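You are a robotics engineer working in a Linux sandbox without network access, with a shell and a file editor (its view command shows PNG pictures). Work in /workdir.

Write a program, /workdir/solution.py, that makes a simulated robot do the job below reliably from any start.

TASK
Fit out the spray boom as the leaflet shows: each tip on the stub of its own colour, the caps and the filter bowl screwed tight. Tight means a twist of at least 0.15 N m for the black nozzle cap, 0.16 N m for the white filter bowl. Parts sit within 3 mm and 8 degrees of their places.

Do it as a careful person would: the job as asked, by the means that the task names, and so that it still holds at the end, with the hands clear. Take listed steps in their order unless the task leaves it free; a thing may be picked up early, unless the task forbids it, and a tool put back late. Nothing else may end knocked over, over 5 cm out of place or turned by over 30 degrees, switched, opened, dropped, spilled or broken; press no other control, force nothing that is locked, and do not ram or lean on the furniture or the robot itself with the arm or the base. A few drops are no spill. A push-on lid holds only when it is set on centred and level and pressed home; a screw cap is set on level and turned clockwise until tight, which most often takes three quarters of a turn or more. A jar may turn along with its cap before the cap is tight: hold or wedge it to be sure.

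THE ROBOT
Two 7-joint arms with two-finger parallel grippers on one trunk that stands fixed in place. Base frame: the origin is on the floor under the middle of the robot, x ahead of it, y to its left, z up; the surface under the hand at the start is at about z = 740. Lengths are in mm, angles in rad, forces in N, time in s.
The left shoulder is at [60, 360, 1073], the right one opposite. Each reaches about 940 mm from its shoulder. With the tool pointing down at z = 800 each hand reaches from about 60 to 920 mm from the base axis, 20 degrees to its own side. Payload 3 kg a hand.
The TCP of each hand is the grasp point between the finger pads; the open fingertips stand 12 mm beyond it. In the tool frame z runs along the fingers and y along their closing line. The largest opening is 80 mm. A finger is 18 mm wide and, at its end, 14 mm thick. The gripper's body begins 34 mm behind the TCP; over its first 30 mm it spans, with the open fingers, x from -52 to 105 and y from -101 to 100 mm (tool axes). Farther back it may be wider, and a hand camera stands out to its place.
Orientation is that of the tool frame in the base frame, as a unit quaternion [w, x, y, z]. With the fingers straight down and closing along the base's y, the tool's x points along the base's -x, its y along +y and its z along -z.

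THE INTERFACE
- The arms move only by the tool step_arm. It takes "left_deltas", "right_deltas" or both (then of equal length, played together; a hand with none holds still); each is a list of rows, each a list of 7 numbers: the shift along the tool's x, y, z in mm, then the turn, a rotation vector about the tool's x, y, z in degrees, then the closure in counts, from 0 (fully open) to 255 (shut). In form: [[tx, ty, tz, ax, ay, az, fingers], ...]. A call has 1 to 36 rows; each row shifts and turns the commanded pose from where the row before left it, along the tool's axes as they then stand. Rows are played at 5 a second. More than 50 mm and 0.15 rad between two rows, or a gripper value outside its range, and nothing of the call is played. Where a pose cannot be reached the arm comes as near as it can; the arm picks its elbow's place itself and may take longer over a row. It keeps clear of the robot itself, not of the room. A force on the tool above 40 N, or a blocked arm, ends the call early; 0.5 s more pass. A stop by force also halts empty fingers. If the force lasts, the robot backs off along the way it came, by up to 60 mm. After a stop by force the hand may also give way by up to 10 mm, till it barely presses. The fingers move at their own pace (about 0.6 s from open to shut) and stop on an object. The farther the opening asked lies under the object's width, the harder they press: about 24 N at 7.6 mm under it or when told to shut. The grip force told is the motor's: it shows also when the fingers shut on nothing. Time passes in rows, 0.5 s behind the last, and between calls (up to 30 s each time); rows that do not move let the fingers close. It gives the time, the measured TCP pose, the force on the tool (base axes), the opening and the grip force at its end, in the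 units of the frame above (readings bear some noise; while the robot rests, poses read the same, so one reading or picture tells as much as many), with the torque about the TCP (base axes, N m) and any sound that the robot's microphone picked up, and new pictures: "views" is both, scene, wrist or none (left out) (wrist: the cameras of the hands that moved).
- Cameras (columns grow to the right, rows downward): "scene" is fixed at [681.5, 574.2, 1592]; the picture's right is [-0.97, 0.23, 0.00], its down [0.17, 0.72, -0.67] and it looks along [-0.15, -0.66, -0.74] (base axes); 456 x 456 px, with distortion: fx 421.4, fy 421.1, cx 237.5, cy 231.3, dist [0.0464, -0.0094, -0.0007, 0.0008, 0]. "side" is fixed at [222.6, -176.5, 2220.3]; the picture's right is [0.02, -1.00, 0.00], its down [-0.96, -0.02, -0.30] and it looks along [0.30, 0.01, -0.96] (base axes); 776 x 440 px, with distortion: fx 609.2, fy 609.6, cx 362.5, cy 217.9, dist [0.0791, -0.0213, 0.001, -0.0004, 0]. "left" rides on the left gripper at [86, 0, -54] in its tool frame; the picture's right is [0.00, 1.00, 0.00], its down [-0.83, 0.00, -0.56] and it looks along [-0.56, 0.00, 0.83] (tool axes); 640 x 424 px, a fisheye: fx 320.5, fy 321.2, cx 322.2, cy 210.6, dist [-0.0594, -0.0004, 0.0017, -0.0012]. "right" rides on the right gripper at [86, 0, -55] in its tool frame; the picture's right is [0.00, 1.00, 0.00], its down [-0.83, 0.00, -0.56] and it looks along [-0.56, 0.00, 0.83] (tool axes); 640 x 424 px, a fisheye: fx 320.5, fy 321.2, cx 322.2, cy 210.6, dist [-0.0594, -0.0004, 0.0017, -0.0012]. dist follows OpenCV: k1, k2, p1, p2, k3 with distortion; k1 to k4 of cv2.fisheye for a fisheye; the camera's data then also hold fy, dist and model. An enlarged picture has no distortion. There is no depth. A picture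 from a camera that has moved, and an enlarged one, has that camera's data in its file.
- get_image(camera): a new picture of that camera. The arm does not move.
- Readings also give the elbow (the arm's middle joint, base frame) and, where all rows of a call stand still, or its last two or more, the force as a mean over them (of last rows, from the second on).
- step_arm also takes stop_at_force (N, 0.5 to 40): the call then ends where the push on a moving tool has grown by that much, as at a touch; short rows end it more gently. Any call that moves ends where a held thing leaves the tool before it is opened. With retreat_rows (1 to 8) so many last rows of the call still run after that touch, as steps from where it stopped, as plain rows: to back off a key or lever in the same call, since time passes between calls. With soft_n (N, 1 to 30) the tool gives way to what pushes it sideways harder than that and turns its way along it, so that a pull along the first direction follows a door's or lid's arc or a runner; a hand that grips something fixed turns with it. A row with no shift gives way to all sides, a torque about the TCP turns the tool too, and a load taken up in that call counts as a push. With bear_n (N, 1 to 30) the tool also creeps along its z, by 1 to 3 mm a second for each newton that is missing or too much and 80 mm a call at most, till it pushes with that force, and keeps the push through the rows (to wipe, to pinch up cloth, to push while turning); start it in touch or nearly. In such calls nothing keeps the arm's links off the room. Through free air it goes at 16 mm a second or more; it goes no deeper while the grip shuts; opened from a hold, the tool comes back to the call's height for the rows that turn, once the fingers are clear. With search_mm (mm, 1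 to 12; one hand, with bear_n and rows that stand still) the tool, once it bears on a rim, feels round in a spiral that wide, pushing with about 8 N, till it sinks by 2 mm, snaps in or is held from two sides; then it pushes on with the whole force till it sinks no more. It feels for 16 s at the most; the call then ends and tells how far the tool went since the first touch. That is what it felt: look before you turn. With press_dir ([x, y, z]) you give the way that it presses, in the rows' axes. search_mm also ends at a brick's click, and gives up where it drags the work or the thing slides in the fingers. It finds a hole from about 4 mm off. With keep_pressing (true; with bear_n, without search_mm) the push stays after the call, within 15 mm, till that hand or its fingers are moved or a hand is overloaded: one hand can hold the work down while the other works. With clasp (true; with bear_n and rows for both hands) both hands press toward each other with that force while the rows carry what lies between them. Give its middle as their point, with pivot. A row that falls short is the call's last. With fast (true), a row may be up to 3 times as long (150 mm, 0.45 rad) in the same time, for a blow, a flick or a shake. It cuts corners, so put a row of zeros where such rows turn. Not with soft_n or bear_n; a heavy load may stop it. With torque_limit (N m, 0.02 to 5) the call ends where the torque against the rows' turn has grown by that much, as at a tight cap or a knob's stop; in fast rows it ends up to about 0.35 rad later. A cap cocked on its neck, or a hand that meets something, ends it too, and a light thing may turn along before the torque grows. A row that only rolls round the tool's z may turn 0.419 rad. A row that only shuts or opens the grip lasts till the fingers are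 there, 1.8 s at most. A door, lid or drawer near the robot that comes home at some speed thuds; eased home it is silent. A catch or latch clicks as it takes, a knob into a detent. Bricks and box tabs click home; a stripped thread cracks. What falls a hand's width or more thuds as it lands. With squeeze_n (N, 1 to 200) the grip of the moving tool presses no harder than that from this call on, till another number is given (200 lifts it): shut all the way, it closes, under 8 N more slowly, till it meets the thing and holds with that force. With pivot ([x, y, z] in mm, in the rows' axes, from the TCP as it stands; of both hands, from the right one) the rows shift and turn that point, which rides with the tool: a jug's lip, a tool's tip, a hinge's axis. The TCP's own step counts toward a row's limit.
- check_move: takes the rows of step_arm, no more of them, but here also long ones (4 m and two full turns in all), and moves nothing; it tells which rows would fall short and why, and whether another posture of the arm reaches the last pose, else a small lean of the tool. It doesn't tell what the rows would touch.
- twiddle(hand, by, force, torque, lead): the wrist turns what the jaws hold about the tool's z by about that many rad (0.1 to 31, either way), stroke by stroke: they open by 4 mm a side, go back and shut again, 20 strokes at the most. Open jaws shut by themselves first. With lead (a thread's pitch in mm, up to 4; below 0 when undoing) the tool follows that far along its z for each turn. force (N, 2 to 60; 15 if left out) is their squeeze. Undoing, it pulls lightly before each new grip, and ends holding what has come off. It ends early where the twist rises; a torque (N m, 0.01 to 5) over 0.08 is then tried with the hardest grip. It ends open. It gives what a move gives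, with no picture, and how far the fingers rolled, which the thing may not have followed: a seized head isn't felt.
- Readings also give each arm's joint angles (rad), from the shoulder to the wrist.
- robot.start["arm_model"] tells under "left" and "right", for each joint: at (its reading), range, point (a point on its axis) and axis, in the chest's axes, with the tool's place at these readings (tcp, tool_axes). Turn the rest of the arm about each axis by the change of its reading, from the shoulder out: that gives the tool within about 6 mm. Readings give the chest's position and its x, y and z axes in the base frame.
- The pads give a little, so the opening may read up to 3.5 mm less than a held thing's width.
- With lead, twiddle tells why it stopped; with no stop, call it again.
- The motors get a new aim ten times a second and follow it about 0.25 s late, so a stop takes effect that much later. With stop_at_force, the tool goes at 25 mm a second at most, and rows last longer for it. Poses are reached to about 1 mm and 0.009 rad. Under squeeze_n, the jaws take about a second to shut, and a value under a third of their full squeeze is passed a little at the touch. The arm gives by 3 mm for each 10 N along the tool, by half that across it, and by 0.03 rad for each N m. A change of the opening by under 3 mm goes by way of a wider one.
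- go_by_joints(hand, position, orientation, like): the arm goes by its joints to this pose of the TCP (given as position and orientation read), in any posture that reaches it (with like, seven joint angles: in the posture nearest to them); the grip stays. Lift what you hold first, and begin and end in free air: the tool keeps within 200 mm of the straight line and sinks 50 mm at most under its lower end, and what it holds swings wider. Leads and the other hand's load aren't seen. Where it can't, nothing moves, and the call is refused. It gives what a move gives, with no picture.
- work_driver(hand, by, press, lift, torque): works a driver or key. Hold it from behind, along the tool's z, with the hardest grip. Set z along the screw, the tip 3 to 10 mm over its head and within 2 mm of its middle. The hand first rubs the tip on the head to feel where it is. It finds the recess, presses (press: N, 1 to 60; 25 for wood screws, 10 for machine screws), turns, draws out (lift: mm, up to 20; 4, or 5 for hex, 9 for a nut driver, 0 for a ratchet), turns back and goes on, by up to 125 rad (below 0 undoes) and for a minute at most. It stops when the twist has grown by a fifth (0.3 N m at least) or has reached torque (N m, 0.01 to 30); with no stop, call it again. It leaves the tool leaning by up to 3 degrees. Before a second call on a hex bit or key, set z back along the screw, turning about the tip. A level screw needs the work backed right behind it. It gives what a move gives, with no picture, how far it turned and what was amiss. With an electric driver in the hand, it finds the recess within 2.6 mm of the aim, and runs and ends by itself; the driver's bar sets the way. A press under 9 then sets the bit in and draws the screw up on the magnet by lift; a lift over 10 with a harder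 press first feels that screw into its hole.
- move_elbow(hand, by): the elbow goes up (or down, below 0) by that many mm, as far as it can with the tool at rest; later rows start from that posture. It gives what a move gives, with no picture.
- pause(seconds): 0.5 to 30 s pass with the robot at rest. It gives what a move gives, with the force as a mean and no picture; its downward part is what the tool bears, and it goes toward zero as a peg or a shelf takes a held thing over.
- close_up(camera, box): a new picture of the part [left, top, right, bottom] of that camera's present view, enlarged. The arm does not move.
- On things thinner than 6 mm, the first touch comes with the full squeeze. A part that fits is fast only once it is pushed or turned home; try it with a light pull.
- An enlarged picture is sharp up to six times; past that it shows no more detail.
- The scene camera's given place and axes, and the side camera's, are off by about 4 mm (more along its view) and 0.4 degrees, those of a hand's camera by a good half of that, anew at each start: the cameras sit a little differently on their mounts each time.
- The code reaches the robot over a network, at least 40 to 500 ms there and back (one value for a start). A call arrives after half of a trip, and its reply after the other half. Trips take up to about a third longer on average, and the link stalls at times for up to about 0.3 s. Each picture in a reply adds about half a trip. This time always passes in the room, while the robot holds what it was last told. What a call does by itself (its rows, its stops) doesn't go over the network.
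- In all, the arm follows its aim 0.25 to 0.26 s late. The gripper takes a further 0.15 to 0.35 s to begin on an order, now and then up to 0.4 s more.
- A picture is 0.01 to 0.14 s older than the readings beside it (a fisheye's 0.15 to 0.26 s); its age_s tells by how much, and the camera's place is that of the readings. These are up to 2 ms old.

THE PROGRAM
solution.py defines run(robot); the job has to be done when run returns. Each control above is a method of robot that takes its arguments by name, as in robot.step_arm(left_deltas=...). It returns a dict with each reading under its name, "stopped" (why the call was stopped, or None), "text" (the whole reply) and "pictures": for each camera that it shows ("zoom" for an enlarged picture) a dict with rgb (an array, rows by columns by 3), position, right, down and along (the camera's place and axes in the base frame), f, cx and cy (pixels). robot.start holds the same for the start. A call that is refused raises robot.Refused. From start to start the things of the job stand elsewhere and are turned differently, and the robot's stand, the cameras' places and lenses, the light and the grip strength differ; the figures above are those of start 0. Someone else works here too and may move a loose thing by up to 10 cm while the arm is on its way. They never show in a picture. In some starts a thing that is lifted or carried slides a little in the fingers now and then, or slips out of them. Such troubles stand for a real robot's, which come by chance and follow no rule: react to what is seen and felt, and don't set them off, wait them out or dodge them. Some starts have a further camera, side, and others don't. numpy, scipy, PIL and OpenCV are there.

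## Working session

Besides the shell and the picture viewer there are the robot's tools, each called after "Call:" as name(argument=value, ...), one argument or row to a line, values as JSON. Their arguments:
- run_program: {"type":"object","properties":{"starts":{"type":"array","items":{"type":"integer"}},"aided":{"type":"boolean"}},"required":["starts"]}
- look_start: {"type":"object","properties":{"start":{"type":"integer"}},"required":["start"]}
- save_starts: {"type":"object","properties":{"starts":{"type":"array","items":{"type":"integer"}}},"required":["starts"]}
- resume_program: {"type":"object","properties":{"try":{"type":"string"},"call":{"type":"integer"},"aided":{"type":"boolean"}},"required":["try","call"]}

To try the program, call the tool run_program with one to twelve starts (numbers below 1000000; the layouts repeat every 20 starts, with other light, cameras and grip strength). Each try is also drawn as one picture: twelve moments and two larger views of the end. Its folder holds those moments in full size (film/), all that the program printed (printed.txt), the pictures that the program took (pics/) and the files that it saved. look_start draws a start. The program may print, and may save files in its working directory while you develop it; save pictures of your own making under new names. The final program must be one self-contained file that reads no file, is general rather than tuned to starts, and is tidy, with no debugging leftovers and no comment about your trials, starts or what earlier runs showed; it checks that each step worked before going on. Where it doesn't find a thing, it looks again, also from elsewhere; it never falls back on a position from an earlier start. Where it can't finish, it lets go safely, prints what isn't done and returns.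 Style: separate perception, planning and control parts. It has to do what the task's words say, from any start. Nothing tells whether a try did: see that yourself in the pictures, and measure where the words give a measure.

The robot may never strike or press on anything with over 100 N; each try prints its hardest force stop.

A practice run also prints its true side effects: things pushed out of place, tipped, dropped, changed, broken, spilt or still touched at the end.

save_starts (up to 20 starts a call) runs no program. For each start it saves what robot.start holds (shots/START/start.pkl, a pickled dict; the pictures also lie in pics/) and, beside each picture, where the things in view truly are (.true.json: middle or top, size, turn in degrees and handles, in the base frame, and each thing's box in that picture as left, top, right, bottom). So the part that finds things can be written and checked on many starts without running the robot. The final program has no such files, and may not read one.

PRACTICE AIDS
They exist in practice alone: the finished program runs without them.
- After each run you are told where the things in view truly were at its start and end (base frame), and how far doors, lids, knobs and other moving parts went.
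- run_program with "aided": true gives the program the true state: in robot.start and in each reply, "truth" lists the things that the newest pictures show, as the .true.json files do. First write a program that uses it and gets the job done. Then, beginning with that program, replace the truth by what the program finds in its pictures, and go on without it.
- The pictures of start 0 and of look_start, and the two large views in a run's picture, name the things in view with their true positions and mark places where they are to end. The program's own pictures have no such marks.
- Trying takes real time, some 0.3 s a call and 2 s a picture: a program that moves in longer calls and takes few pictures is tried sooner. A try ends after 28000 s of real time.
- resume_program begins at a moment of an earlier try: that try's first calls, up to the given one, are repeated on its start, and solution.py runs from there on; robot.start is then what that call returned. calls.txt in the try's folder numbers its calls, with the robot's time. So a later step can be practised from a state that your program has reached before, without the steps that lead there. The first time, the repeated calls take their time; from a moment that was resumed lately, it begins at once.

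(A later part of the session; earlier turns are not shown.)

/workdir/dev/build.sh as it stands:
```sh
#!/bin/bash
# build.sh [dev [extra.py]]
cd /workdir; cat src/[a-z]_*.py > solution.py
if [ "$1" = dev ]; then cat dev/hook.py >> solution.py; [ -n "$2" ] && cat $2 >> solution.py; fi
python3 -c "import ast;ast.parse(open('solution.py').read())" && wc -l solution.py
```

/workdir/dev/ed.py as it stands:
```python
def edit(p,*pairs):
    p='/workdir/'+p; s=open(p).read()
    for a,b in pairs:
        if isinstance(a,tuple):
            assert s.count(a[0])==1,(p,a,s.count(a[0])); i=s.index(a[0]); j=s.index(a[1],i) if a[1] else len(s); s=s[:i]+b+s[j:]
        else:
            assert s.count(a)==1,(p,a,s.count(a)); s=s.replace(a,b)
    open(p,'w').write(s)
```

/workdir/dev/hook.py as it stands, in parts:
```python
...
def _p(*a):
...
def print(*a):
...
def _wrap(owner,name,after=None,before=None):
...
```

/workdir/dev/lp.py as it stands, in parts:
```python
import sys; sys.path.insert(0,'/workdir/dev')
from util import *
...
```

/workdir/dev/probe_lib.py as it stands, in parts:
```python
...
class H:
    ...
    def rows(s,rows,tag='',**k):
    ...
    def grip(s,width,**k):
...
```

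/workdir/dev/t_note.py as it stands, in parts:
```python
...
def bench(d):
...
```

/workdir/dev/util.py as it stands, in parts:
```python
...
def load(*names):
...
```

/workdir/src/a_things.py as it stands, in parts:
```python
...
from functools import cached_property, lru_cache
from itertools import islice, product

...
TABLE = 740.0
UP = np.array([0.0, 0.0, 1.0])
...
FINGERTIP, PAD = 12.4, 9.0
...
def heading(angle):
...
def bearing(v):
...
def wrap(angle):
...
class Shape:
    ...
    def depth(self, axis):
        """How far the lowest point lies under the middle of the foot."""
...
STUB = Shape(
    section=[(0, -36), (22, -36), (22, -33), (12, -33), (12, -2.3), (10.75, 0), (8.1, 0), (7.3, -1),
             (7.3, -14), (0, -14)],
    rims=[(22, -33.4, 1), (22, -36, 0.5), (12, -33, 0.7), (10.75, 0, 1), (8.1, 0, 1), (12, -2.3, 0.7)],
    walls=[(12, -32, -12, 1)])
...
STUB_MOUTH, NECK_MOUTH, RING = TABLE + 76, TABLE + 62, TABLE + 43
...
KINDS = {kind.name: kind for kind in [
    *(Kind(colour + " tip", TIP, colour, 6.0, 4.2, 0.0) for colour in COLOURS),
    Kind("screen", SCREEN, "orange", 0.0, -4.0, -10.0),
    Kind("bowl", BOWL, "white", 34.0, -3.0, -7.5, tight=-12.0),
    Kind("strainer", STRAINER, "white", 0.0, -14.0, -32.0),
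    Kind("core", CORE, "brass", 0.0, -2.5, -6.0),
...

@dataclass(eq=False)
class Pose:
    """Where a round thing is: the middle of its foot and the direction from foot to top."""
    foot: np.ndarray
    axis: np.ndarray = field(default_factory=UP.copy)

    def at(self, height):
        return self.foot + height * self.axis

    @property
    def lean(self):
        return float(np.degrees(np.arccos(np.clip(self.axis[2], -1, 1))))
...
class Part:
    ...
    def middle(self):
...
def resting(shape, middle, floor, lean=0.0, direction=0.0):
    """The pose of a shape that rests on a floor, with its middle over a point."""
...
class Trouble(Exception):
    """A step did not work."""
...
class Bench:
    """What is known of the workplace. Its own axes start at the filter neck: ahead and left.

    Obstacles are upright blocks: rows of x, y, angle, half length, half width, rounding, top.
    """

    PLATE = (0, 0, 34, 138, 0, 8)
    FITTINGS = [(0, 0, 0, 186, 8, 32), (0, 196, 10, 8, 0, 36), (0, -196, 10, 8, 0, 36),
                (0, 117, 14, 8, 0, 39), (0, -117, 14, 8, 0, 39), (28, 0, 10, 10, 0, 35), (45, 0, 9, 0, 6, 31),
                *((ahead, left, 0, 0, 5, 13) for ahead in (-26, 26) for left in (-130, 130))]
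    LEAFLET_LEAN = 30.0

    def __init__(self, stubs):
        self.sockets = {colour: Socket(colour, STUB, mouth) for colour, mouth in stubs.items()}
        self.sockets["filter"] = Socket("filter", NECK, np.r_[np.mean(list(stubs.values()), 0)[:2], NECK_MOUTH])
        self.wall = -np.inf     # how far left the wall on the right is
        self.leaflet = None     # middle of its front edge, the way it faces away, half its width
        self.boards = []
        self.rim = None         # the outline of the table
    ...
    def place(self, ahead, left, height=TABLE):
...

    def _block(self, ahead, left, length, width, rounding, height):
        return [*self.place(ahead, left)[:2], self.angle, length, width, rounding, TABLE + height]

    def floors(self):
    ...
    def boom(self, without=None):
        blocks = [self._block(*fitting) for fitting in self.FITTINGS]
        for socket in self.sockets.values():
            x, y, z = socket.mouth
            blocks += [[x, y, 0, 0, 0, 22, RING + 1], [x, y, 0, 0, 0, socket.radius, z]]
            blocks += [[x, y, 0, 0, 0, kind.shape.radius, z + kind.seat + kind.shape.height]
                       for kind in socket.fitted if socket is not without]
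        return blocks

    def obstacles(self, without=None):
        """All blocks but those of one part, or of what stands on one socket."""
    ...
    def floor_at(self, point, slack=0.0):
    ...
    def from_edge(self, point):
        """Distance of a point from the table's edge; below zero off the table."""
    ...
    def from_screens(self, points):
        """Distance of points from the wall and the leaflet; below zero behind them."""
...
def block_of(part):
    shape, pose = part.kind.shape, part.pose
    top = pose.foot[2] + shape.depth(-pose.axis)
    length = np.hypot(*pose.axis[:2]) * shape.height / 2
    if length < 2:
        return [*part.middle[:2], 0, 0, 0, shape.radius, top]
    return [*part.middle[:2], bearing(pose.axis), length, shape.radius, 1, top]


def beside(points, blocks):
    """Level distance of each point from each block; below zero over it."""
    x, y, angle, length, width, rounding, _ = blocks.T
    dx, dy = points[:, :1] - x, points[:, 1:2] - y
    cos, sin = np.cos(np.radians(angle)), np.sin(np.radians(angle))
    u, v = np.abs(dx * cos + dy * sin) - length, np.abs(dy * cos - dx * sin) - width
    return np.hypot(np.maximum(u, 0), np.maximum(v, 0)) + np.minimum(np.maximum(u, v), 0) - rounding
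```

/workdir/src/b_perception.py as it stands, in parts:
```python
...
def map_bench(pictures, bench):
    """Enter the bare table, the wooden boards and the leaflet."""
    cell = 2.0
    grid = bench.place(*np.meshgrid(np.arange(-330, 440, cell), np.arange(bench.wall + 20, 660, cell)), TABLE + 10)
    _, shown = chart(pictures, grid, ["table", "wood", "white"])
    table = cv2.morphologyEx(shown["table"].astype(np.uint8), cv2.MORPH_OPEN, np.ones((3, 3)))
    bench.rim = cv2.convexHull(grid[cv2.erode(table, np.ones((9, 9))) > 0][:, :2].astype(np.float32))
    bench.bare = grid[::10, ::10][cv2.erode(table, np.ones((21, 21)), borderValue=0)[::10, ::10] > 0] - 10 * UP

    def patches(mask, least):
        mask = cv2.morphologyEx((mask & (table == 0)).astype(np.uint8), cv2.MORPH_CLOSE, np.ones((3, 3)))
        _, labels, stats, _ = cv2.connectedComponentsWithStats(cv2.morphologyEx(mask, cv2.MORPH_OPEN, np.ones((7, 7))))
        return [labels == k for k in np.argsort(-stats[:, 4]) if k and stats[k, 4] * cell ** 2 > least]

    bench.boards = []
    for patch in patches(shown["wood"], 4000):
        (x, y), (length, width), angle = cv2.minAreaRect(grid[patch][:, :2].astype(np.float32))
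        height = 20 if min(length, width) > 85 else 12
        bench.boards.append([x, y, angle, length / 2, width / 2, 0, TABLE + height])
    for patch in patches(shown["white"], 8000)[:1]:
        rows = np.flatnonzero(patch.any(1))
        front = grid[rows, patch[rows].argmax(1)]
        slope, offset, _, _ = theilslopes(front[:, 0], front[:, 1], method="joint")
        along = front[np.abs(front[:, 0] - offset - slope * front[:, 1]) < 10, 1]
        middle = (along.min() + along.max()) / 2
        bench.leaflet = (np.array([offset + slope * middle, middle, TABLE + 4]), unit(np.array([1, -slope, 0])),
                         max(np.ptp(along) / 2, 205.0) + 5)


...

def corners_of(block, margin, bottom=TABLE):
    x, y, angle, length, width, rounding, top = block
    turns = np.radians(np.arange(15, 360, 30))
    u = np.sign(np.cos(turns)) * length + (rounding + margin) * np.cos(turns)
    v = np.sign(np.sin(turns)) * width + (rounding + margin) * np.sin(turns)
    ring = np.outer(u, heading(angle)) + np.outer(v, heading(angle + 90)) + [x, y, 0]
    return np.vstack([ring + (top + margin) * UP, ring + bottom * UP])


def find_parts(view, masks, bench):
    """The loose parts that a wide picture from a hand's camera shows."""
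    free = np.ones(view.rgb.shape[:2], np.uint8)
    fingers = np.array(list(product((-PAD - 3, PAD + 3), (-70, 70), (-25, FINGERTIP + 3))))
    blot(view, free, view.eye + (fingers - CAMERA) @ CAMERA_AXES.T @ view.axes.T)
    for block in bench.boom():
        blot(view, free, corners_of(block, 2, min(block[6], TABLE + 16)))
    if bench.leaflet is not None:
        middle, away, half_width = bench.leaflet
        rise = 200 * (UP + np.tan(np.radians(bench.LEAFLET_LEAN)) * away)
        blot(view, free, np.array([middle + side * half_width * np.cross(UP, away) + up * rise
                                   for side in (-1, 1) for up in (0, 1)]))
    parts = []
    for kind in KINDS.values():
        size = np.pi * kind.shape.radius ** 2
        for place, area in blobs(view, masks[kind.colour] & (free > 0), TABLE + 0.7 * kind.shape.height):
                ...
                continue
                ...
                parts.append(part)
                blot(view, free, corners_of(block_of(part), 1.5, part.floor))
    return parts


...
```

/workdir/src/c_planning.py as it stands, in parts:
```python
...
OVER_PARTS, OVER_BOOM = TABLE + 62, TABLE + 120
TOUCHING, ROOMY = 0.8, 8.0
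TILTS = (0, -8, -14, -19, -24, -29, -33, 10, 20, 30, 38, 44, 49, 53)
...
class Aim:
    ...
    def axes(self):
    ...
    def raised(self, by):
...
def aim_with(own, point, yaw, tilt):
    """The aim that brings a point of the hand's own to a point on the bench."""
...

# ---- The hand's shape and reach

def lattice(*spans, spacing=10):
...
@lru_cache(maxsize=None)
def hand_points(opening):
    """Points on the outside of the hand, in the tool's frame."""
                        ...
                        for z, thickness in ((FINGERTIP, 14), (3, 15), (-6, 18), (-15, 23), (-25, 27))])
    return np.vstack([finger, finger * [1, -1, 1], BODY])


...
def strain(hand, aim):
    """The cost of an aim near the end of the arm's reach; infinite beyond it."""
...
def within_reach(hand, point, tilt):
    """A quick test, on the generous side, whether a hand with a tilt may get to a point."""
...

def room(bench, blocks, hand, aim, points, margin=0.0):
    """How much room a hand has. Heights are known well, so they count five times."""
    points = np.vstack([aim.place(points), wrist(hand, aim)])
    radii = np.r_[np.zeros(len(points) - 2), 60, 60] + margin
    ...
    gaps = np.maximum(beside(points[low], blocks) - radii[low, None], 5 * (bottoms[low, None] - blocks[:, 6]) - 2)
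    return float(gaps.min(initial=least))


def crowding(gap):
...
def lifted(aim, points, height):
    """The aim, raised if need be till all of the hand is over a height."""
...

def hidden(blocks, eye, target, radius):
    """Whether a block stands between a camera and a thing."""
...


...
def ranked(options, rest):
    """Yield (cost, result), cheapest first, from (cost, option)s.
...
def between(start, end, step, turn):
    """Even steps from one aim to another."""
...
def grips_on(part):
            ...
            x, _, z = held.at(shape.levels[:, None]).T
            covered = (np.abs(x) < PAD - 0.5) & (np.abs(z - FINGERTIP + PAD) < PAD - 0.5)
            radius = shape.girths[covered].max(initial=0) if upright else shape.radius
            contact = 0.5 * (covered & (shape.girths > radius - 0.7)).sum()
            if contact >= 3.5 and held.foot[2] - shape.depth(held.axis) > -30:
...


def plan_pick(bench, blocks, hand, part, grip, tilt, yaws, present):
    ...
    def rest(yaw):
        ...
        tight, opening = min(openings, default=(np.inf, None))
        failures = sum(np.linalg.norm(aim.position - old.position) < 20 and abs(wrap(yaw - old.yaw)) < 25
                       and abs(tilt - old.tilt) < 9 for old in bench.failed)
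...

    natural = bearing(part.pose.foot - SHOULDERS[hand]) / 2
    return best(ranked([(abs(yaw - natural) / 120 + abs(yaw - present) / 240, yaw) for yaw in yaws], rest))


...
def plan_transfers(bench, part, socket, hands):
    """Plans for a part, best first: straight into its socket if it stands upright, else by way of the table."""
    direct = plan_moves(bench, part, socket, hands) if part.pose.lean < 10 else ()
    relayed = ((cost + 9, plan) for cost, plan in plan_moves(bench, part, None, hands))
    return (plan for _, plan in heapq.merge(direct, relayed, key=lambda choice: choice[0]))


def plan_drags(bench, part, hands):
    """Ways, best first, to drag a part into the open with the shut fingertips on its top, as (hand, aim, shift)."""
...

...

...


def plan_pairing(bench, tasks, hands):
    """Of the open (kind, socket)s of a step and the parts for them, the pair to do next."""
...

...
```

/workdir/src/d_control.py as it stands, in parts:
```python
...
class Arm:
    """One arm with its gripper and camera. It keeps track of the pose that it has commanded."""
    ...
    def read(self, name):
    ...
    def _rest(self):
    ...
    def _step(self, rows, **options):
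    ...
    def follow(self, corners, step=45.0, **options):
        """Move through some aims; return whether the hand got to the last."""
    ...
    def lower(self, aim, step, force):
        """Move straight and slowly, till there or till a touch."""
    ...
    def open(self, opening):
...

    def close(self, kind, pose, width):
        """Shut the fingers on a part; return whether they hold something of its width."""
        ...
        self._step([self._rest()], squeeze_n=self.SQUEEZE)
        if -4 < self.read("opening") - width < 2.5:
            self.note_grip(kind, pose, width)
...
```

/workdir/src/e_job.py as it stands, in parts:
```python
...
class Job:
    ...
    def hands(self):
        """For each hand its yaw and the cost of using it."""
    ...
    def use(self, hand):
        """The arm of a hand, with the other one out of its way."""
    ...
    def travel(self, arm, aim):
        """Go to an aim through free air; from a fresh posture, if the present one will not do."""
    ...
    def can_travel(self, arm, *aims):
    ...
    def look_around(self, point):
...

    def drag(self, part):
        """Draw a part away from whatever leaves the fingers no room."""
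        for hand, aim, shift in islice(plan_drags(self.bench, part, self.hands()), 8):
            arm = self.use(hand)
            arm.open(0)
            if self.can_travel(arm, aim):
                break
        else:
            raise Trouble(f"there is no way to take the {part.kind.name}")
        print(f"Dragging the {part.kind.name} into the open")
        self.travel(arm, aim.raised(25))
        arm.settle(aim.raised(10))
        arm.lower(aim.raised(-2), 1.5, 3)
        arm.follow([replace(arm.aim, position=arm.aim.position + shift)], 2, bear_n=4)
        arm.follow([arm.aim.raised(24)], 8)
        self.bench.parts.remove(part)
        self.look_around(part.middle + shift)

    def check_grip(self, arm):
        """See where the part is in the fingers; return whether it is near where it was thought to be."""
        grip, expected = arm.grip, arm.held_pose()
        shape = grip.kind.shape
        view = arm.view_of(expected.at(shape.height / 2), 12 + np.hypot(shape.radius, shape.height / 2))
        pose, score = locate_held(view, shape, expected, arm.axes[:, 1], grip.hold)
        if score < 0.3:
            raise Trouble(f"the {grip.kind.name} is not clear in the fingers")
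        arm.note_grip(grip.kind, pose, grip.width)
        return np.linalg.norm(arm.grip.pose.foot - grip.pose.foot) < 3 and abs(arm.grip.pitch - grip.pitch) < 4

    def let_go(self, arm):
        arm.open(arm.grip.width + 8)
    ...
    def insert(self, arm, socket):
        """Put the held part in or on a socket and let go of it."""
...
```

View /tmp/a.png

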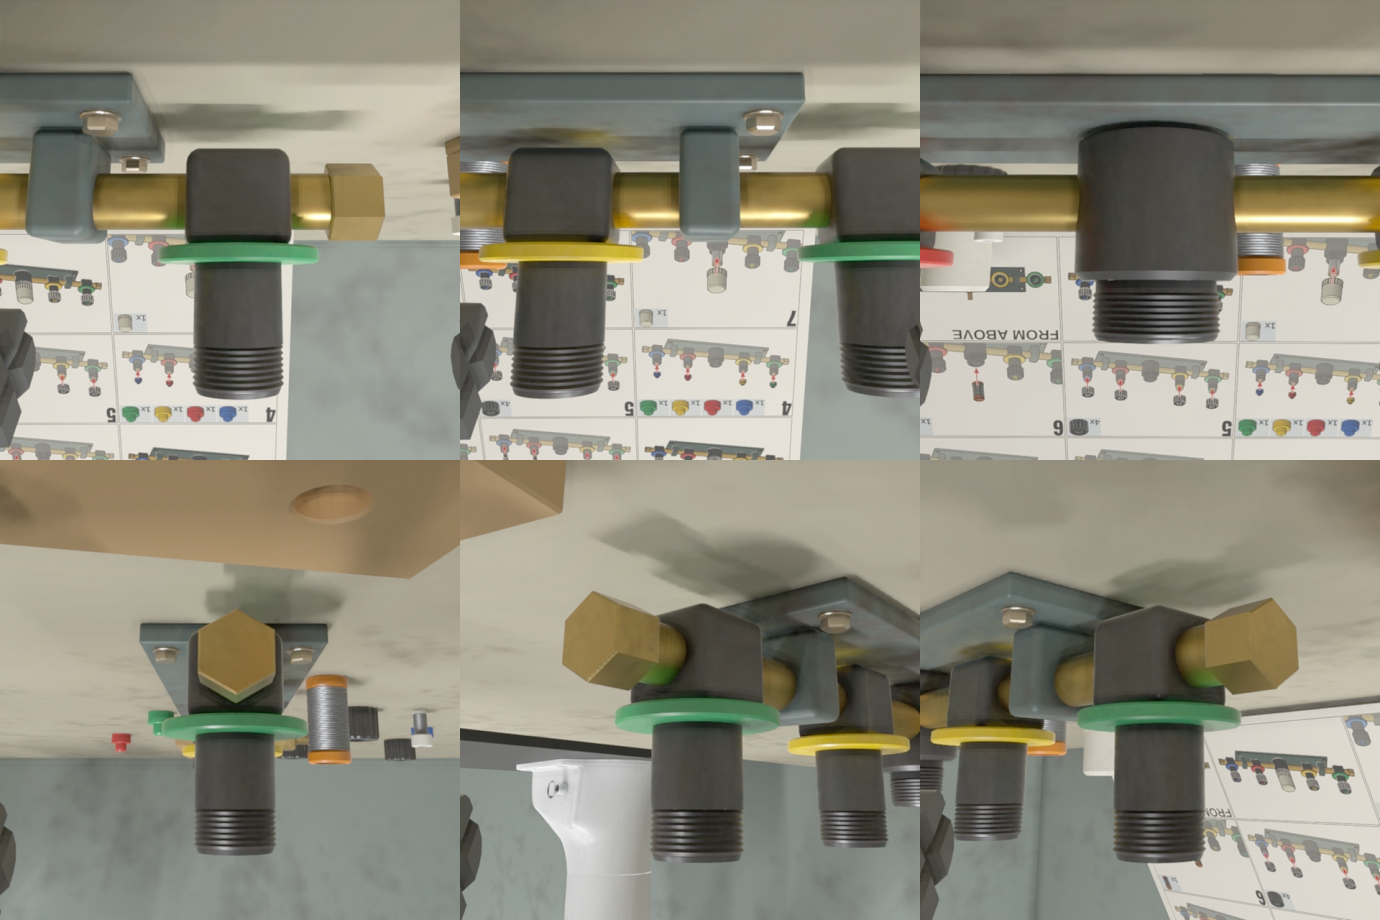

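```bash
cd /workdir; python3 dev/t_low.py "[((600,105,766),(13,13,13)),((600,138,766),(10,6.5,11.5)),((600,57,764),(14,8,16)),((600,80,766),(0,40,8)),((600,18.5,766),(13,13,13)),((600,-60,744),(34,138,4))]"
```

```text
(no output)
```

View /tmp/a.png

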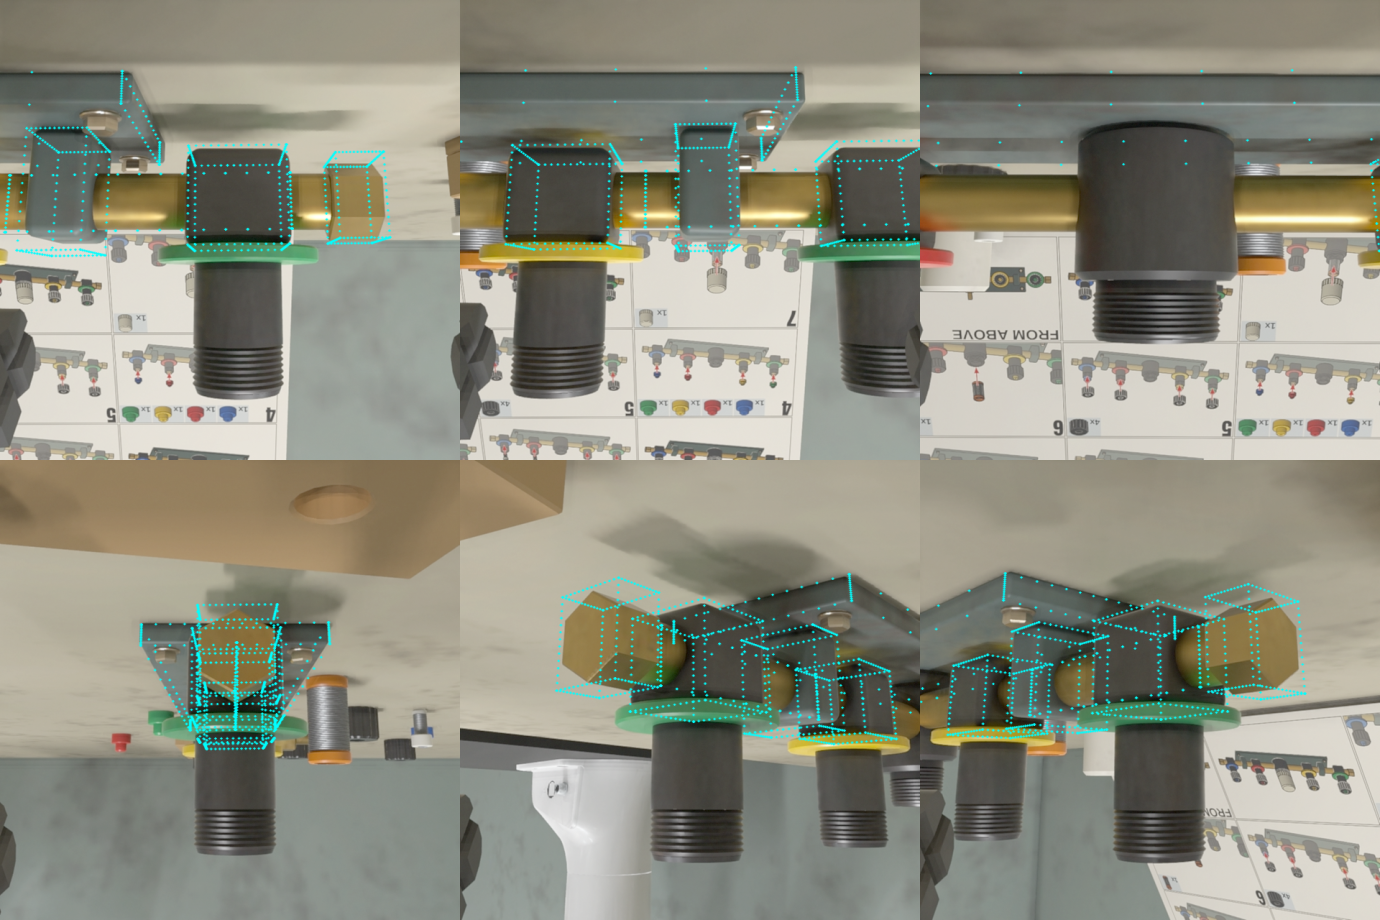

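```bash
cd /workdir; python3 - <<'E'
import sys; sys.path.insert(0,'/workdir/dev')
from ed import edit
edit('src/a_things.py',
("half width, rounding, top.\n","half width, rounding, top, bottom.\n"),
(("    PLATE = (0, 0","    LEAFLET_LEAN = 30.0"),
"""    PLATE = (0, 0, 34, 140, 0, 8)
    FITTINGS = [(0, 0, 0, 186, 8, 34, 20), (28, 0, 10, 10, 0, 37, 16), (45, 0, 9, 0, 6, 32, 20),    # pipe and inlet
                *((0, left, 10, 7, 0, 37, 17) for left in (-198, 198)),                             # plugs
                *((0, left, 14, 8, 0, 38) for left in (-117, 117)),                                 # clamps
                *((ahead, left, 0, 0, 5, 13) for ahead in (-26, 26) for left in (-130, 130))]       # screws
"""),
("""    def _block(self, ahead, left, length, width, rounding, height):
        return [*self.place(ahead, left)[:2], self.angle, length, width, rounding, TABLE + height]""",
"""    def _block(self, ahead, left, length, width, rounding, height, under=0):
        return [*self.place(ahead, left)[:2], self.angle, length, width, rounding, TABLE + height, TABLE + under]"""),
(("            blocks += [[x, y, 0, 0, 0, 22, RING + 1]","        return blocks\n"),
"""            if socket.shape is STUB:
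                blocks += [[x, y, self.angle, 13, 13, 0, RING - 4, TABLE + 13], [x, y, 0, 0, 0, 22, RING + 1, RING - 5]]
            else:
                blocks.append([x, y, 0, 0, 0, 22, z - 15, TABLE])
            blocks.append([x, y, 0, 0, 0, socket.radius, z, RING])
            blocks += [[x, y, 0, 0, 0, kind.shape.radius, z + kind.seat + kind.shape.height, RING]
                       for kind in socket.fitted if socket is not without]
"""),
("shape.radius, top]\n    return","shape.radius, top, part.floor]\n    return"),
("shape.radius, 1, top]","shape.radius, 1, top, part.floor]"),
("x, y, angle, length, width, rounding, _ = blocks.T","x, y, angle, length, width, rounding, _, _ = blocks.T"),
("""def beside(points, blocks):""","""def corners_of(block, margin):
    \"\"\"Points round the top of a block, then round its bottom.\"\"\"
    x, y, angle, length, width, rounding, top, bottom = block
    turns = np.radians(np.arange(15, 360, 30))
    u = np.sign(np.cos(turns)) * length + (rounding + margin) * np.cos(turns)
    v = np.sign(np.sin(turns)) * width + (rounding + margin) * np.sin(turns)
    ring = np.outer(u, heading(angle)) + np.outer(v, heading(angle + 90)) + [x, y, 0]
    return np.vstack([ring + (top + margin) * UP, ring + bottom * UP])


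def beside(points, blocks):"""))
edit('src/b_perception.py',
(("def corners_of(block","def find_parts("),""),
("width / 2, 0, TABLE + height])","width / 2, 0, TABLE + height, TABLE])"),
("corners_of(block, 2, min(block[6], TABLE + 16))","corners_of(block, 2)"),
("corners_of(block_of(part), 1.5, part.floor)","corners_of(block_of(part), 1.5)"))
edit('src/c_planning.py',
("""# ---- The hand's shape and reach
""","""@dataclass(eq=False)
class Drag:
    \"\"\"How to draw a part into the open: between the fingers or, with no opening, under their tips.\"\"\"
    hand: str
    opening: float
    start: Aim
    end: Aim


# ---- The hand's shape and reach
"""),
(("def hand_points(opening):","    return np.vstack([finger, finger"),
"""def hand_points(opening, levels=5):
    \"\"\"Points on the outside of the hand, in the tool's frame, with so many levels along the fingers.\"\"\"
    heights = np.linspace(-25, FINGERTIP, levels)
    thicknesses = np.interp(heights, (-25, -15, -6, 3, FINGERTIP), (27, 23, 18, 15, 14))
    finger = np.vstack([lattice((-PAD, PAD), (opening / 2, opening / 2 + thickness), (z, z), spacing=7)
                        for z, thickness in zip(heights, thicknesses)])
"""),
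("""def room(bench, blocks, hand, aim, points, margin=0.0):
    \"\"\"How much room a hand has. Heights are known well, so they count five times.\"\"\"
""","""def room(bench, blocks, hand, aim, points, margin=0.0, under=False):
    \"\"\"How much room a hand has, beside, over and, if need be, under things.

    Heights are known well, so they count five times.
    \"\"\"
"""),
("""    return float(gaps.min(initial=least))
""","""    if under:
        gaps = np.maximum(gaps, 2 * (blocks[:, 7] - points[low, 2:] - radii[low, None]))
    return float(gaps.min(initial=least))
"""),
("""def hidden(blocks""","""def covered(bench, part):
    \"\"\"Whether a part would strike the boom if it were lifted straight up.\"\"\"
    blocks = np.array(bench.boom())
    return bool(beside(corners_of(block_of(part), -1.5), blocks[blocks[:, 7] > part.middle[2]]).min() < 0)


def failures(bench, aim):
    \"\"\"How often it has not worked to get at a part from about this aim.\"\"\"
    return sum(np.linalg.norm(aim.position - old.position) < 20 and abs(wrap(aim.yaw - old.yaw)) < 25
               and abs(aim.tilt - old.tilt) < 9 for old in bench.failed)


def hidden(blocks"""),
(("        failures = sum(np.linalg.norm","\n    natural = bearing(part.pose.foot"),"""        return cost + tight + 3 * failures(bench, aim), (aim, opening)
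"""),
("""            covered = (np.abs(x)""","""            padded = (np.abs(x)"""),
("shape.girths[covered]","shape.girths[padded]"),("(covered & (shape","(padded & (shape"),
("""else by way of the table.\"\"\"
""","""else by way of the table.\"\"\"
    if covered(bench, part):
        return iter(())
"""),
(("def plan_drags(","def plan_pairing("),
'''def plan_pulls(bench, part, hands):
    """Drags, best first, for which the open fingers slide in round a part and come back with it."""
    shape, pose, blocks = part.kind.shape, part.pose, bench.obstacles(part)
    if 10 <= pose.lean <= 170:
        along = bearing(pose.axis) + np.arange(-360, 361, 180)
        pinches = [(0, yaw, pose.at(share * shape.height), 2 * shape.radius)
                   for yaw in along for share in (0.15, 0.5, 0.85)]
        length = shape.depth(UP * np.hypot(*pose.axis[:2]) + [pose.axis[2], 0, 0]) * 2 + shape.height
        pinches += [(2, yaw + 90, part.middle, length) for yaw in along]
    else:
        top = part.floor + shape.height
        pinches = [(cost, yaw, np.r_[part.middle[:2], height], 2 * shape.radius)
                   for yaw in range(-240, 241, 10) for cost, height in ((0, part.middle[2]), (1, top - 3))]

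    def rest(option):
        hand, yaw, tilt, point, own, opening, way = option
        start = aim_with(own, point, yaw, tilt)
        points, cost = hand_points(opening, 13), strain(hand, start)
        start = lifted(start, points, part.floor + 1.5)
        if cost == np.inf or (point - start.position) @ start.axes[:, 2] > FINGERTIP - 1:
            return np.inf, None
        gap, end = room(bench, blocks, hand, start, points, under=True), None
        for distance in range(5, 41, 5):
            step = replace(start, position=start.position + way * distance * heading(yaw))
            if gap < TOUCHING or bench.from_edge(step.position) < 30 or strain(hand, step) == np.inf:
                break
            beyond = room(bench, blocks, hand, step, points, under=True)
            if beyond < min(gap, 2):
                break
            gap = min(gap, beyond)
            if distance >= 15 and room(bench, blocks, hand, step, points) > 2:
                end = step
        if end is None:
            return np.inf, None
        short = (40 - np.linalg.norm(end.position - start.position)) / 6
        return cost + crowding(gap) + short + 3 * failures(bench, start), Drag(hand, opening, start, end)

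    options = []
    for hand, (cost, yaw, point, width), tilt, way in product(hands, pinches, TILTS, (-1, 1)):
        if way * tilt >= 0 and within_reach(hand, point, tilt):
            cost += hands[hand][1] + abs(yaw) / 120 + abs(tilt) / 25
            options += [(cost + more, (hand, yaw, tilt, point, np.array([way * x, 0, z]), round(width + 5), way))
                        for more, x, z in ((0, 3, 7), (1.5, 7, 10))]
    return (drag for _, drag in ranked(options, rest))


def plan_drags(bench, part, hands):
    """Drags, best first, with the shut fingertips on the top of a part."""
    blocks, points = bench.obstacles(part), hand_points(0)
    walls, top = blocks[blocks[:, 6] > part.floor + 2], np.r_[part.middle[:2], block_of(part)[6]]
    shifts = []
    for shift in (35 * heading(angle) for angle in range(0, 360, 15)):
        way = top + np.linspace(0, 1, 10)[:, None] * shift
        gaps = np.minimum(beside(way, walls).min(1), bench.from_screens(way) - 30)
        if gaps.min() > min(gaps[0] - 0.5, part.kind.shape.radius + 2) and bench.from_edge(way[-1]) > 30:
            shifts.append(((gaps[0] - gaps[-1]) / 5 + 3 * (bench.floor_at(way[-1], -8) < part.floor - 2), shift))
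    shifts = sorted(shifts, key=lambda option: option[0])[:3]

    def rest(option):
        hand, yaw, tilt, own = option
        start = aim_with(own, top, yaw, tilt)
        if strain(hand, start) < np.inf and room(bench, blocks, hand, start, points) > TOUCHING:
            for cost, shift in shifts:
                end = replace(start, position=start.position + shift)
                gap = min(room(bench, blocks, hand, step, points) for step in [start, *between(start, end, 12, 1)])
                cost += max(strain(hand, start), strain(hand, end)) + crowding(gap) - shifts[0][0]
                if cost < np.inf:
                    return cost + 3 * failures(bench, start), Drag(hand, 0, start, end)
        return np.inf, None

    # A tilted hand bears on the part with the lower edge of its fingertips.
    contacts = [(0, 0), (0, -6.5), (0, 6.5), *((tilt, -np.sign(tilt) * PAD) for tilt in (-8, -14, -20, 10, 20))]
    ways = product(hands, range(-240, 241, 10), contacts, (0, -11, 11))
    options = [(hands[hand][1] + abs(yaw) / 120 + abs(tilt) / 3 + (abs(x) + abs(y)) / 10,
                (hand, yaw, tilt, np.array([x, y, FINGERTIP]))) for hand, yaw, (tilt, x), y in ways]
    return (drag for _, drag in ranked(options, rest))


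'''))
E
grep -n "def depth" -A3 src/a_things.py
```

```text
73:    def depth(self, axis):
74-        """How far the lowest point lies under the middle of the foot."""
75-        return float(np.max(self.section @ [np.hypot(axis[0], axis[1]), -axis[2]]))
76-
```

```bash
cd /workdir; python3 - <<'E'
import sys; sys.path.insert(0,'/workdir/dev')
from ed import edit
edit('src/c_planning.py',
("        length = shape.depth(UP * np.hypot(*pose.axis[:2]) + [pose.axis[2], 0, 0]) * 2 + shape.height\n",
 "        length = shape.height * np.hypot(*pose.axis[:2]) + 2 * shape.radius * abs(pose.axis[2])\n"))
edit('src/d_control.py',
(("    def close(self, kind","        if -4 < self.read"),
'''    def shut(self):
        self.opening = 0
        self._step([self._rest()], squeeze_n=self.SQUEEZE)

    def close(self, kind, pose, width):
        """Shut the fingers on a part; return whether they hold something of its width."""
        self.shut()
'''))
edit('src/e_job.py',
(("    def drag(self, part):","    def check_grip("),
'''    def drag(self, part):
        """Draw a part away from whatever leaves the fingers no room."""
        drags = (islice(plan(self.bench, part, self.hands()), 6) for plan in (plan_pulls, plan_drags))
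        for drag in chain.from_iterable(drags):
            arm = self.use(drag.hand)
            arm.open(drag.opening)
            if self.can_travel(arm, drag.start, drag.end):
                break
        else:
            raise Trouble(f"there is no way to take the {part.kind.name}")
        print(f"Drawing the {part.kind.name} into the open")
        self.bench.failed.append(drag.start)
        entry = drag.end if drag.opening else drag.start
        self.travel(arm, lifted(entry.raised(15), arm.points(), OVER_PARTS))
        arm.lower(entry.raised(8), 5, 4)
        if drag.opening:
            arm.lower(drag.end, 2.5, 3)
            arm.lower(drag.start, 2, 3)
            arm.shut()
            arm.lower(drag.end.raised(1), 2, 8)
            arm.open(drag.opening + 3)
            arm.lower(drag.end.raised(1), 2.5, 8)
        else:
            arm.lower(drag.start.raised(-2), 1.5, 3)
            arm.follow([replace(drag.end, position=np.r_[drag.end.position[:2], arm.aim.position[2]])], 2, bear_n=4)
        arm.lower(arm.aim.raised(24), 5, 8)
        self.bench.parts.remove(part)
        self.look_around(part.middle + drag.end.position - drag.start.position)

'''))
edit('src/a_things.py',("import islice, product","import chain, islice, product"))
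E
cat > dev/t_map.py <<'E'
import sys; sys.path.insert(0,'dev')
from util import *
S=load()
b=S.Bench({c:np.array([600.,y,816]) for c,y in zip(S.COLOURS,(105,18.5,-138.5,-225))})
b.__dict__.update(pickle.load(open('/tmp/b41.pkl','rb'))); b.boards=[[*x[:7],740] for x in b.boards]; b.parts=[]
for s in b.sockets.values():
    if s.name!='filter': s.fitted={S.KINDS['strainer'],S.KINDS['core']}
hands={'left':(0,0),'right':(0,1)}
def status(p):
    b.parts=[p]; B=np.array(b.floors()+b.boom()); blk=S.block_of(p)
    hit=B[(B[:,6]>p.floor+1)&(B[:,7]<blk[6]-1)]
    if S.beside(np.vstack([S.corners_of(blk,-0.5),p.middle]),hit).min()<0: return ' '
    if next(S.plan_transfers(b,p,b.sockets['blue'],hands),None): return '.'
    if next(S.plan_pulls(b,p,hands),None): return 'p'
    if next(S.plan_drags(b,p,hands),None): return 'd'
    return 'X'
if __name__=='__main__':
  if len(sys.argv)==1:
    for x in (586.6,589,593):
        p=S.Part(S.KINDS['core'],S.resting(S.CORE,[x,140,0],740)); b.parts=[p]
        t=time.time(); print(next(S.plan_pulls(b,p,hands),None),time.time()-t)
        t=time.time(); print(next(S.plan_drags(b,p,hands),None),time.time()-t)
  else:
    k=S.KINDS[sys.argv[1]]; lean,di=float(sys.argv[2]),float(sys.argv[3])
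    for x in (570,578,584,592,600,608,616,622,630):
        row=''
        for y in np.arange(-60,165,9):
            m=np.array([x,y,0.]); row+=status(S.Part(k,S.resting(k.shape,m,b.floor_at(m),lean,di)))
        print(x,row,flush=True)
E
python3 dev/t_map.py
```

```text
Drag(hand='left', opening=18, start=Aim(position=array([576.75, 141.74, 756.23]), yaw=-190, tilt=20), end=Aim(position=array([537.36, 148.68, 756.23]), yaw=-190, tilt=20)) 4.515644073486328
None 1.4212367534637451
Drag(hand='right', opening=18, start=Aim(position=array([580.89, 142.95, 755.27]), yaw=160, tilt=10), end=Aim(position=array([543.3 , 156.63, 755.27]), yaw=160, tilt=10)) 4.0640709400177
None 1.3750805854797363
Drag(hand='right', opening=18, start=Aim(position=array([585.53, 144.32, 755.27]), yaw=150, tilt=10), end=Aim(position=array([550.89, 164.32, 755.27]), yaw=150, tilt=10)) 4.811459302902222
None 1.9843859672546387
```

```bash
cd /workdir; export OMP_NUM_THREADS=1 OPENBLAS_NUM_THREADS=1; (timeout 560 python3 dev/t_map.py core 0 0 > /tmp/m1.txt &  timeout 560 python3 dev/t_map.py strainer 83 80 > /tmp/m2.txt; wait); cat /tmp/m1.txt /tmp/m2.txt
```

```text
570 ..............   pp......
578   Xpppppppppd.   XXppp...
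584    dddp    X   X XXpppp..
592    XXXX    X   X XXXXXpp.
600     XXX    X   X XXXXXXX.
570 ppppppddddpddppp  dpppp..
578     dd   XX   dd   pppp..
584                       p..
592                       XXd
600                       XXd
608                       XXd
616                       ddd
622     ddddX   dd    X   ...
630    dddddddddd pp ddddd...
```

```bash
cd /workdir; cat > dev/x_drop.py <<'E'

_D={'rng':None,'n':0}
_st=Arm._step
def _drop(s,rows,**o):
    if _D['rng'] is None: _D['rng']=np.random.default_rng(int(abs(s.robot.start['left_position'][1])*977+s.robot.start['pictures']['left']['rgb'].sum()%1000))
    r=_D['rng']
    if s.grip is not None and not o and len(rows)>=8 and abs(s.grip.pitch)<35 and _D['n']<6 and r.random()<{'strainer':0.12,'core':0.2,'cap':0.3,'screen':0.5,'bowl':0.5}.get(s.grip.kind.name,0.25):
        _D['n']+=1; k=int(r.integers(0,len(rows)-3)); op=round(255*(1-(s.grip.width+12)/80))
        _st(s,[x[:6]+[op] if i>=k else x for i,x in enumerate(rows[:k+3])]); _st(s,[s._rest()],squeeze_n=18)
        _p('## TEST DROP',s.grip.kind.name,s.read('position'))
        return 'test drop'
    return _st(s,rows,**o)
Arm._step=_drop
_wrap(Job,'drag',None,lambda j,p:_p('## drag',p.kind.name,p.middle,'lean %.0f dir %.0f'%(p.pose.lean,bearing(p.pose.axis))))
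E
dev/build.sh dev dev/x_drop.py
```

```text
2008 solution.py
```

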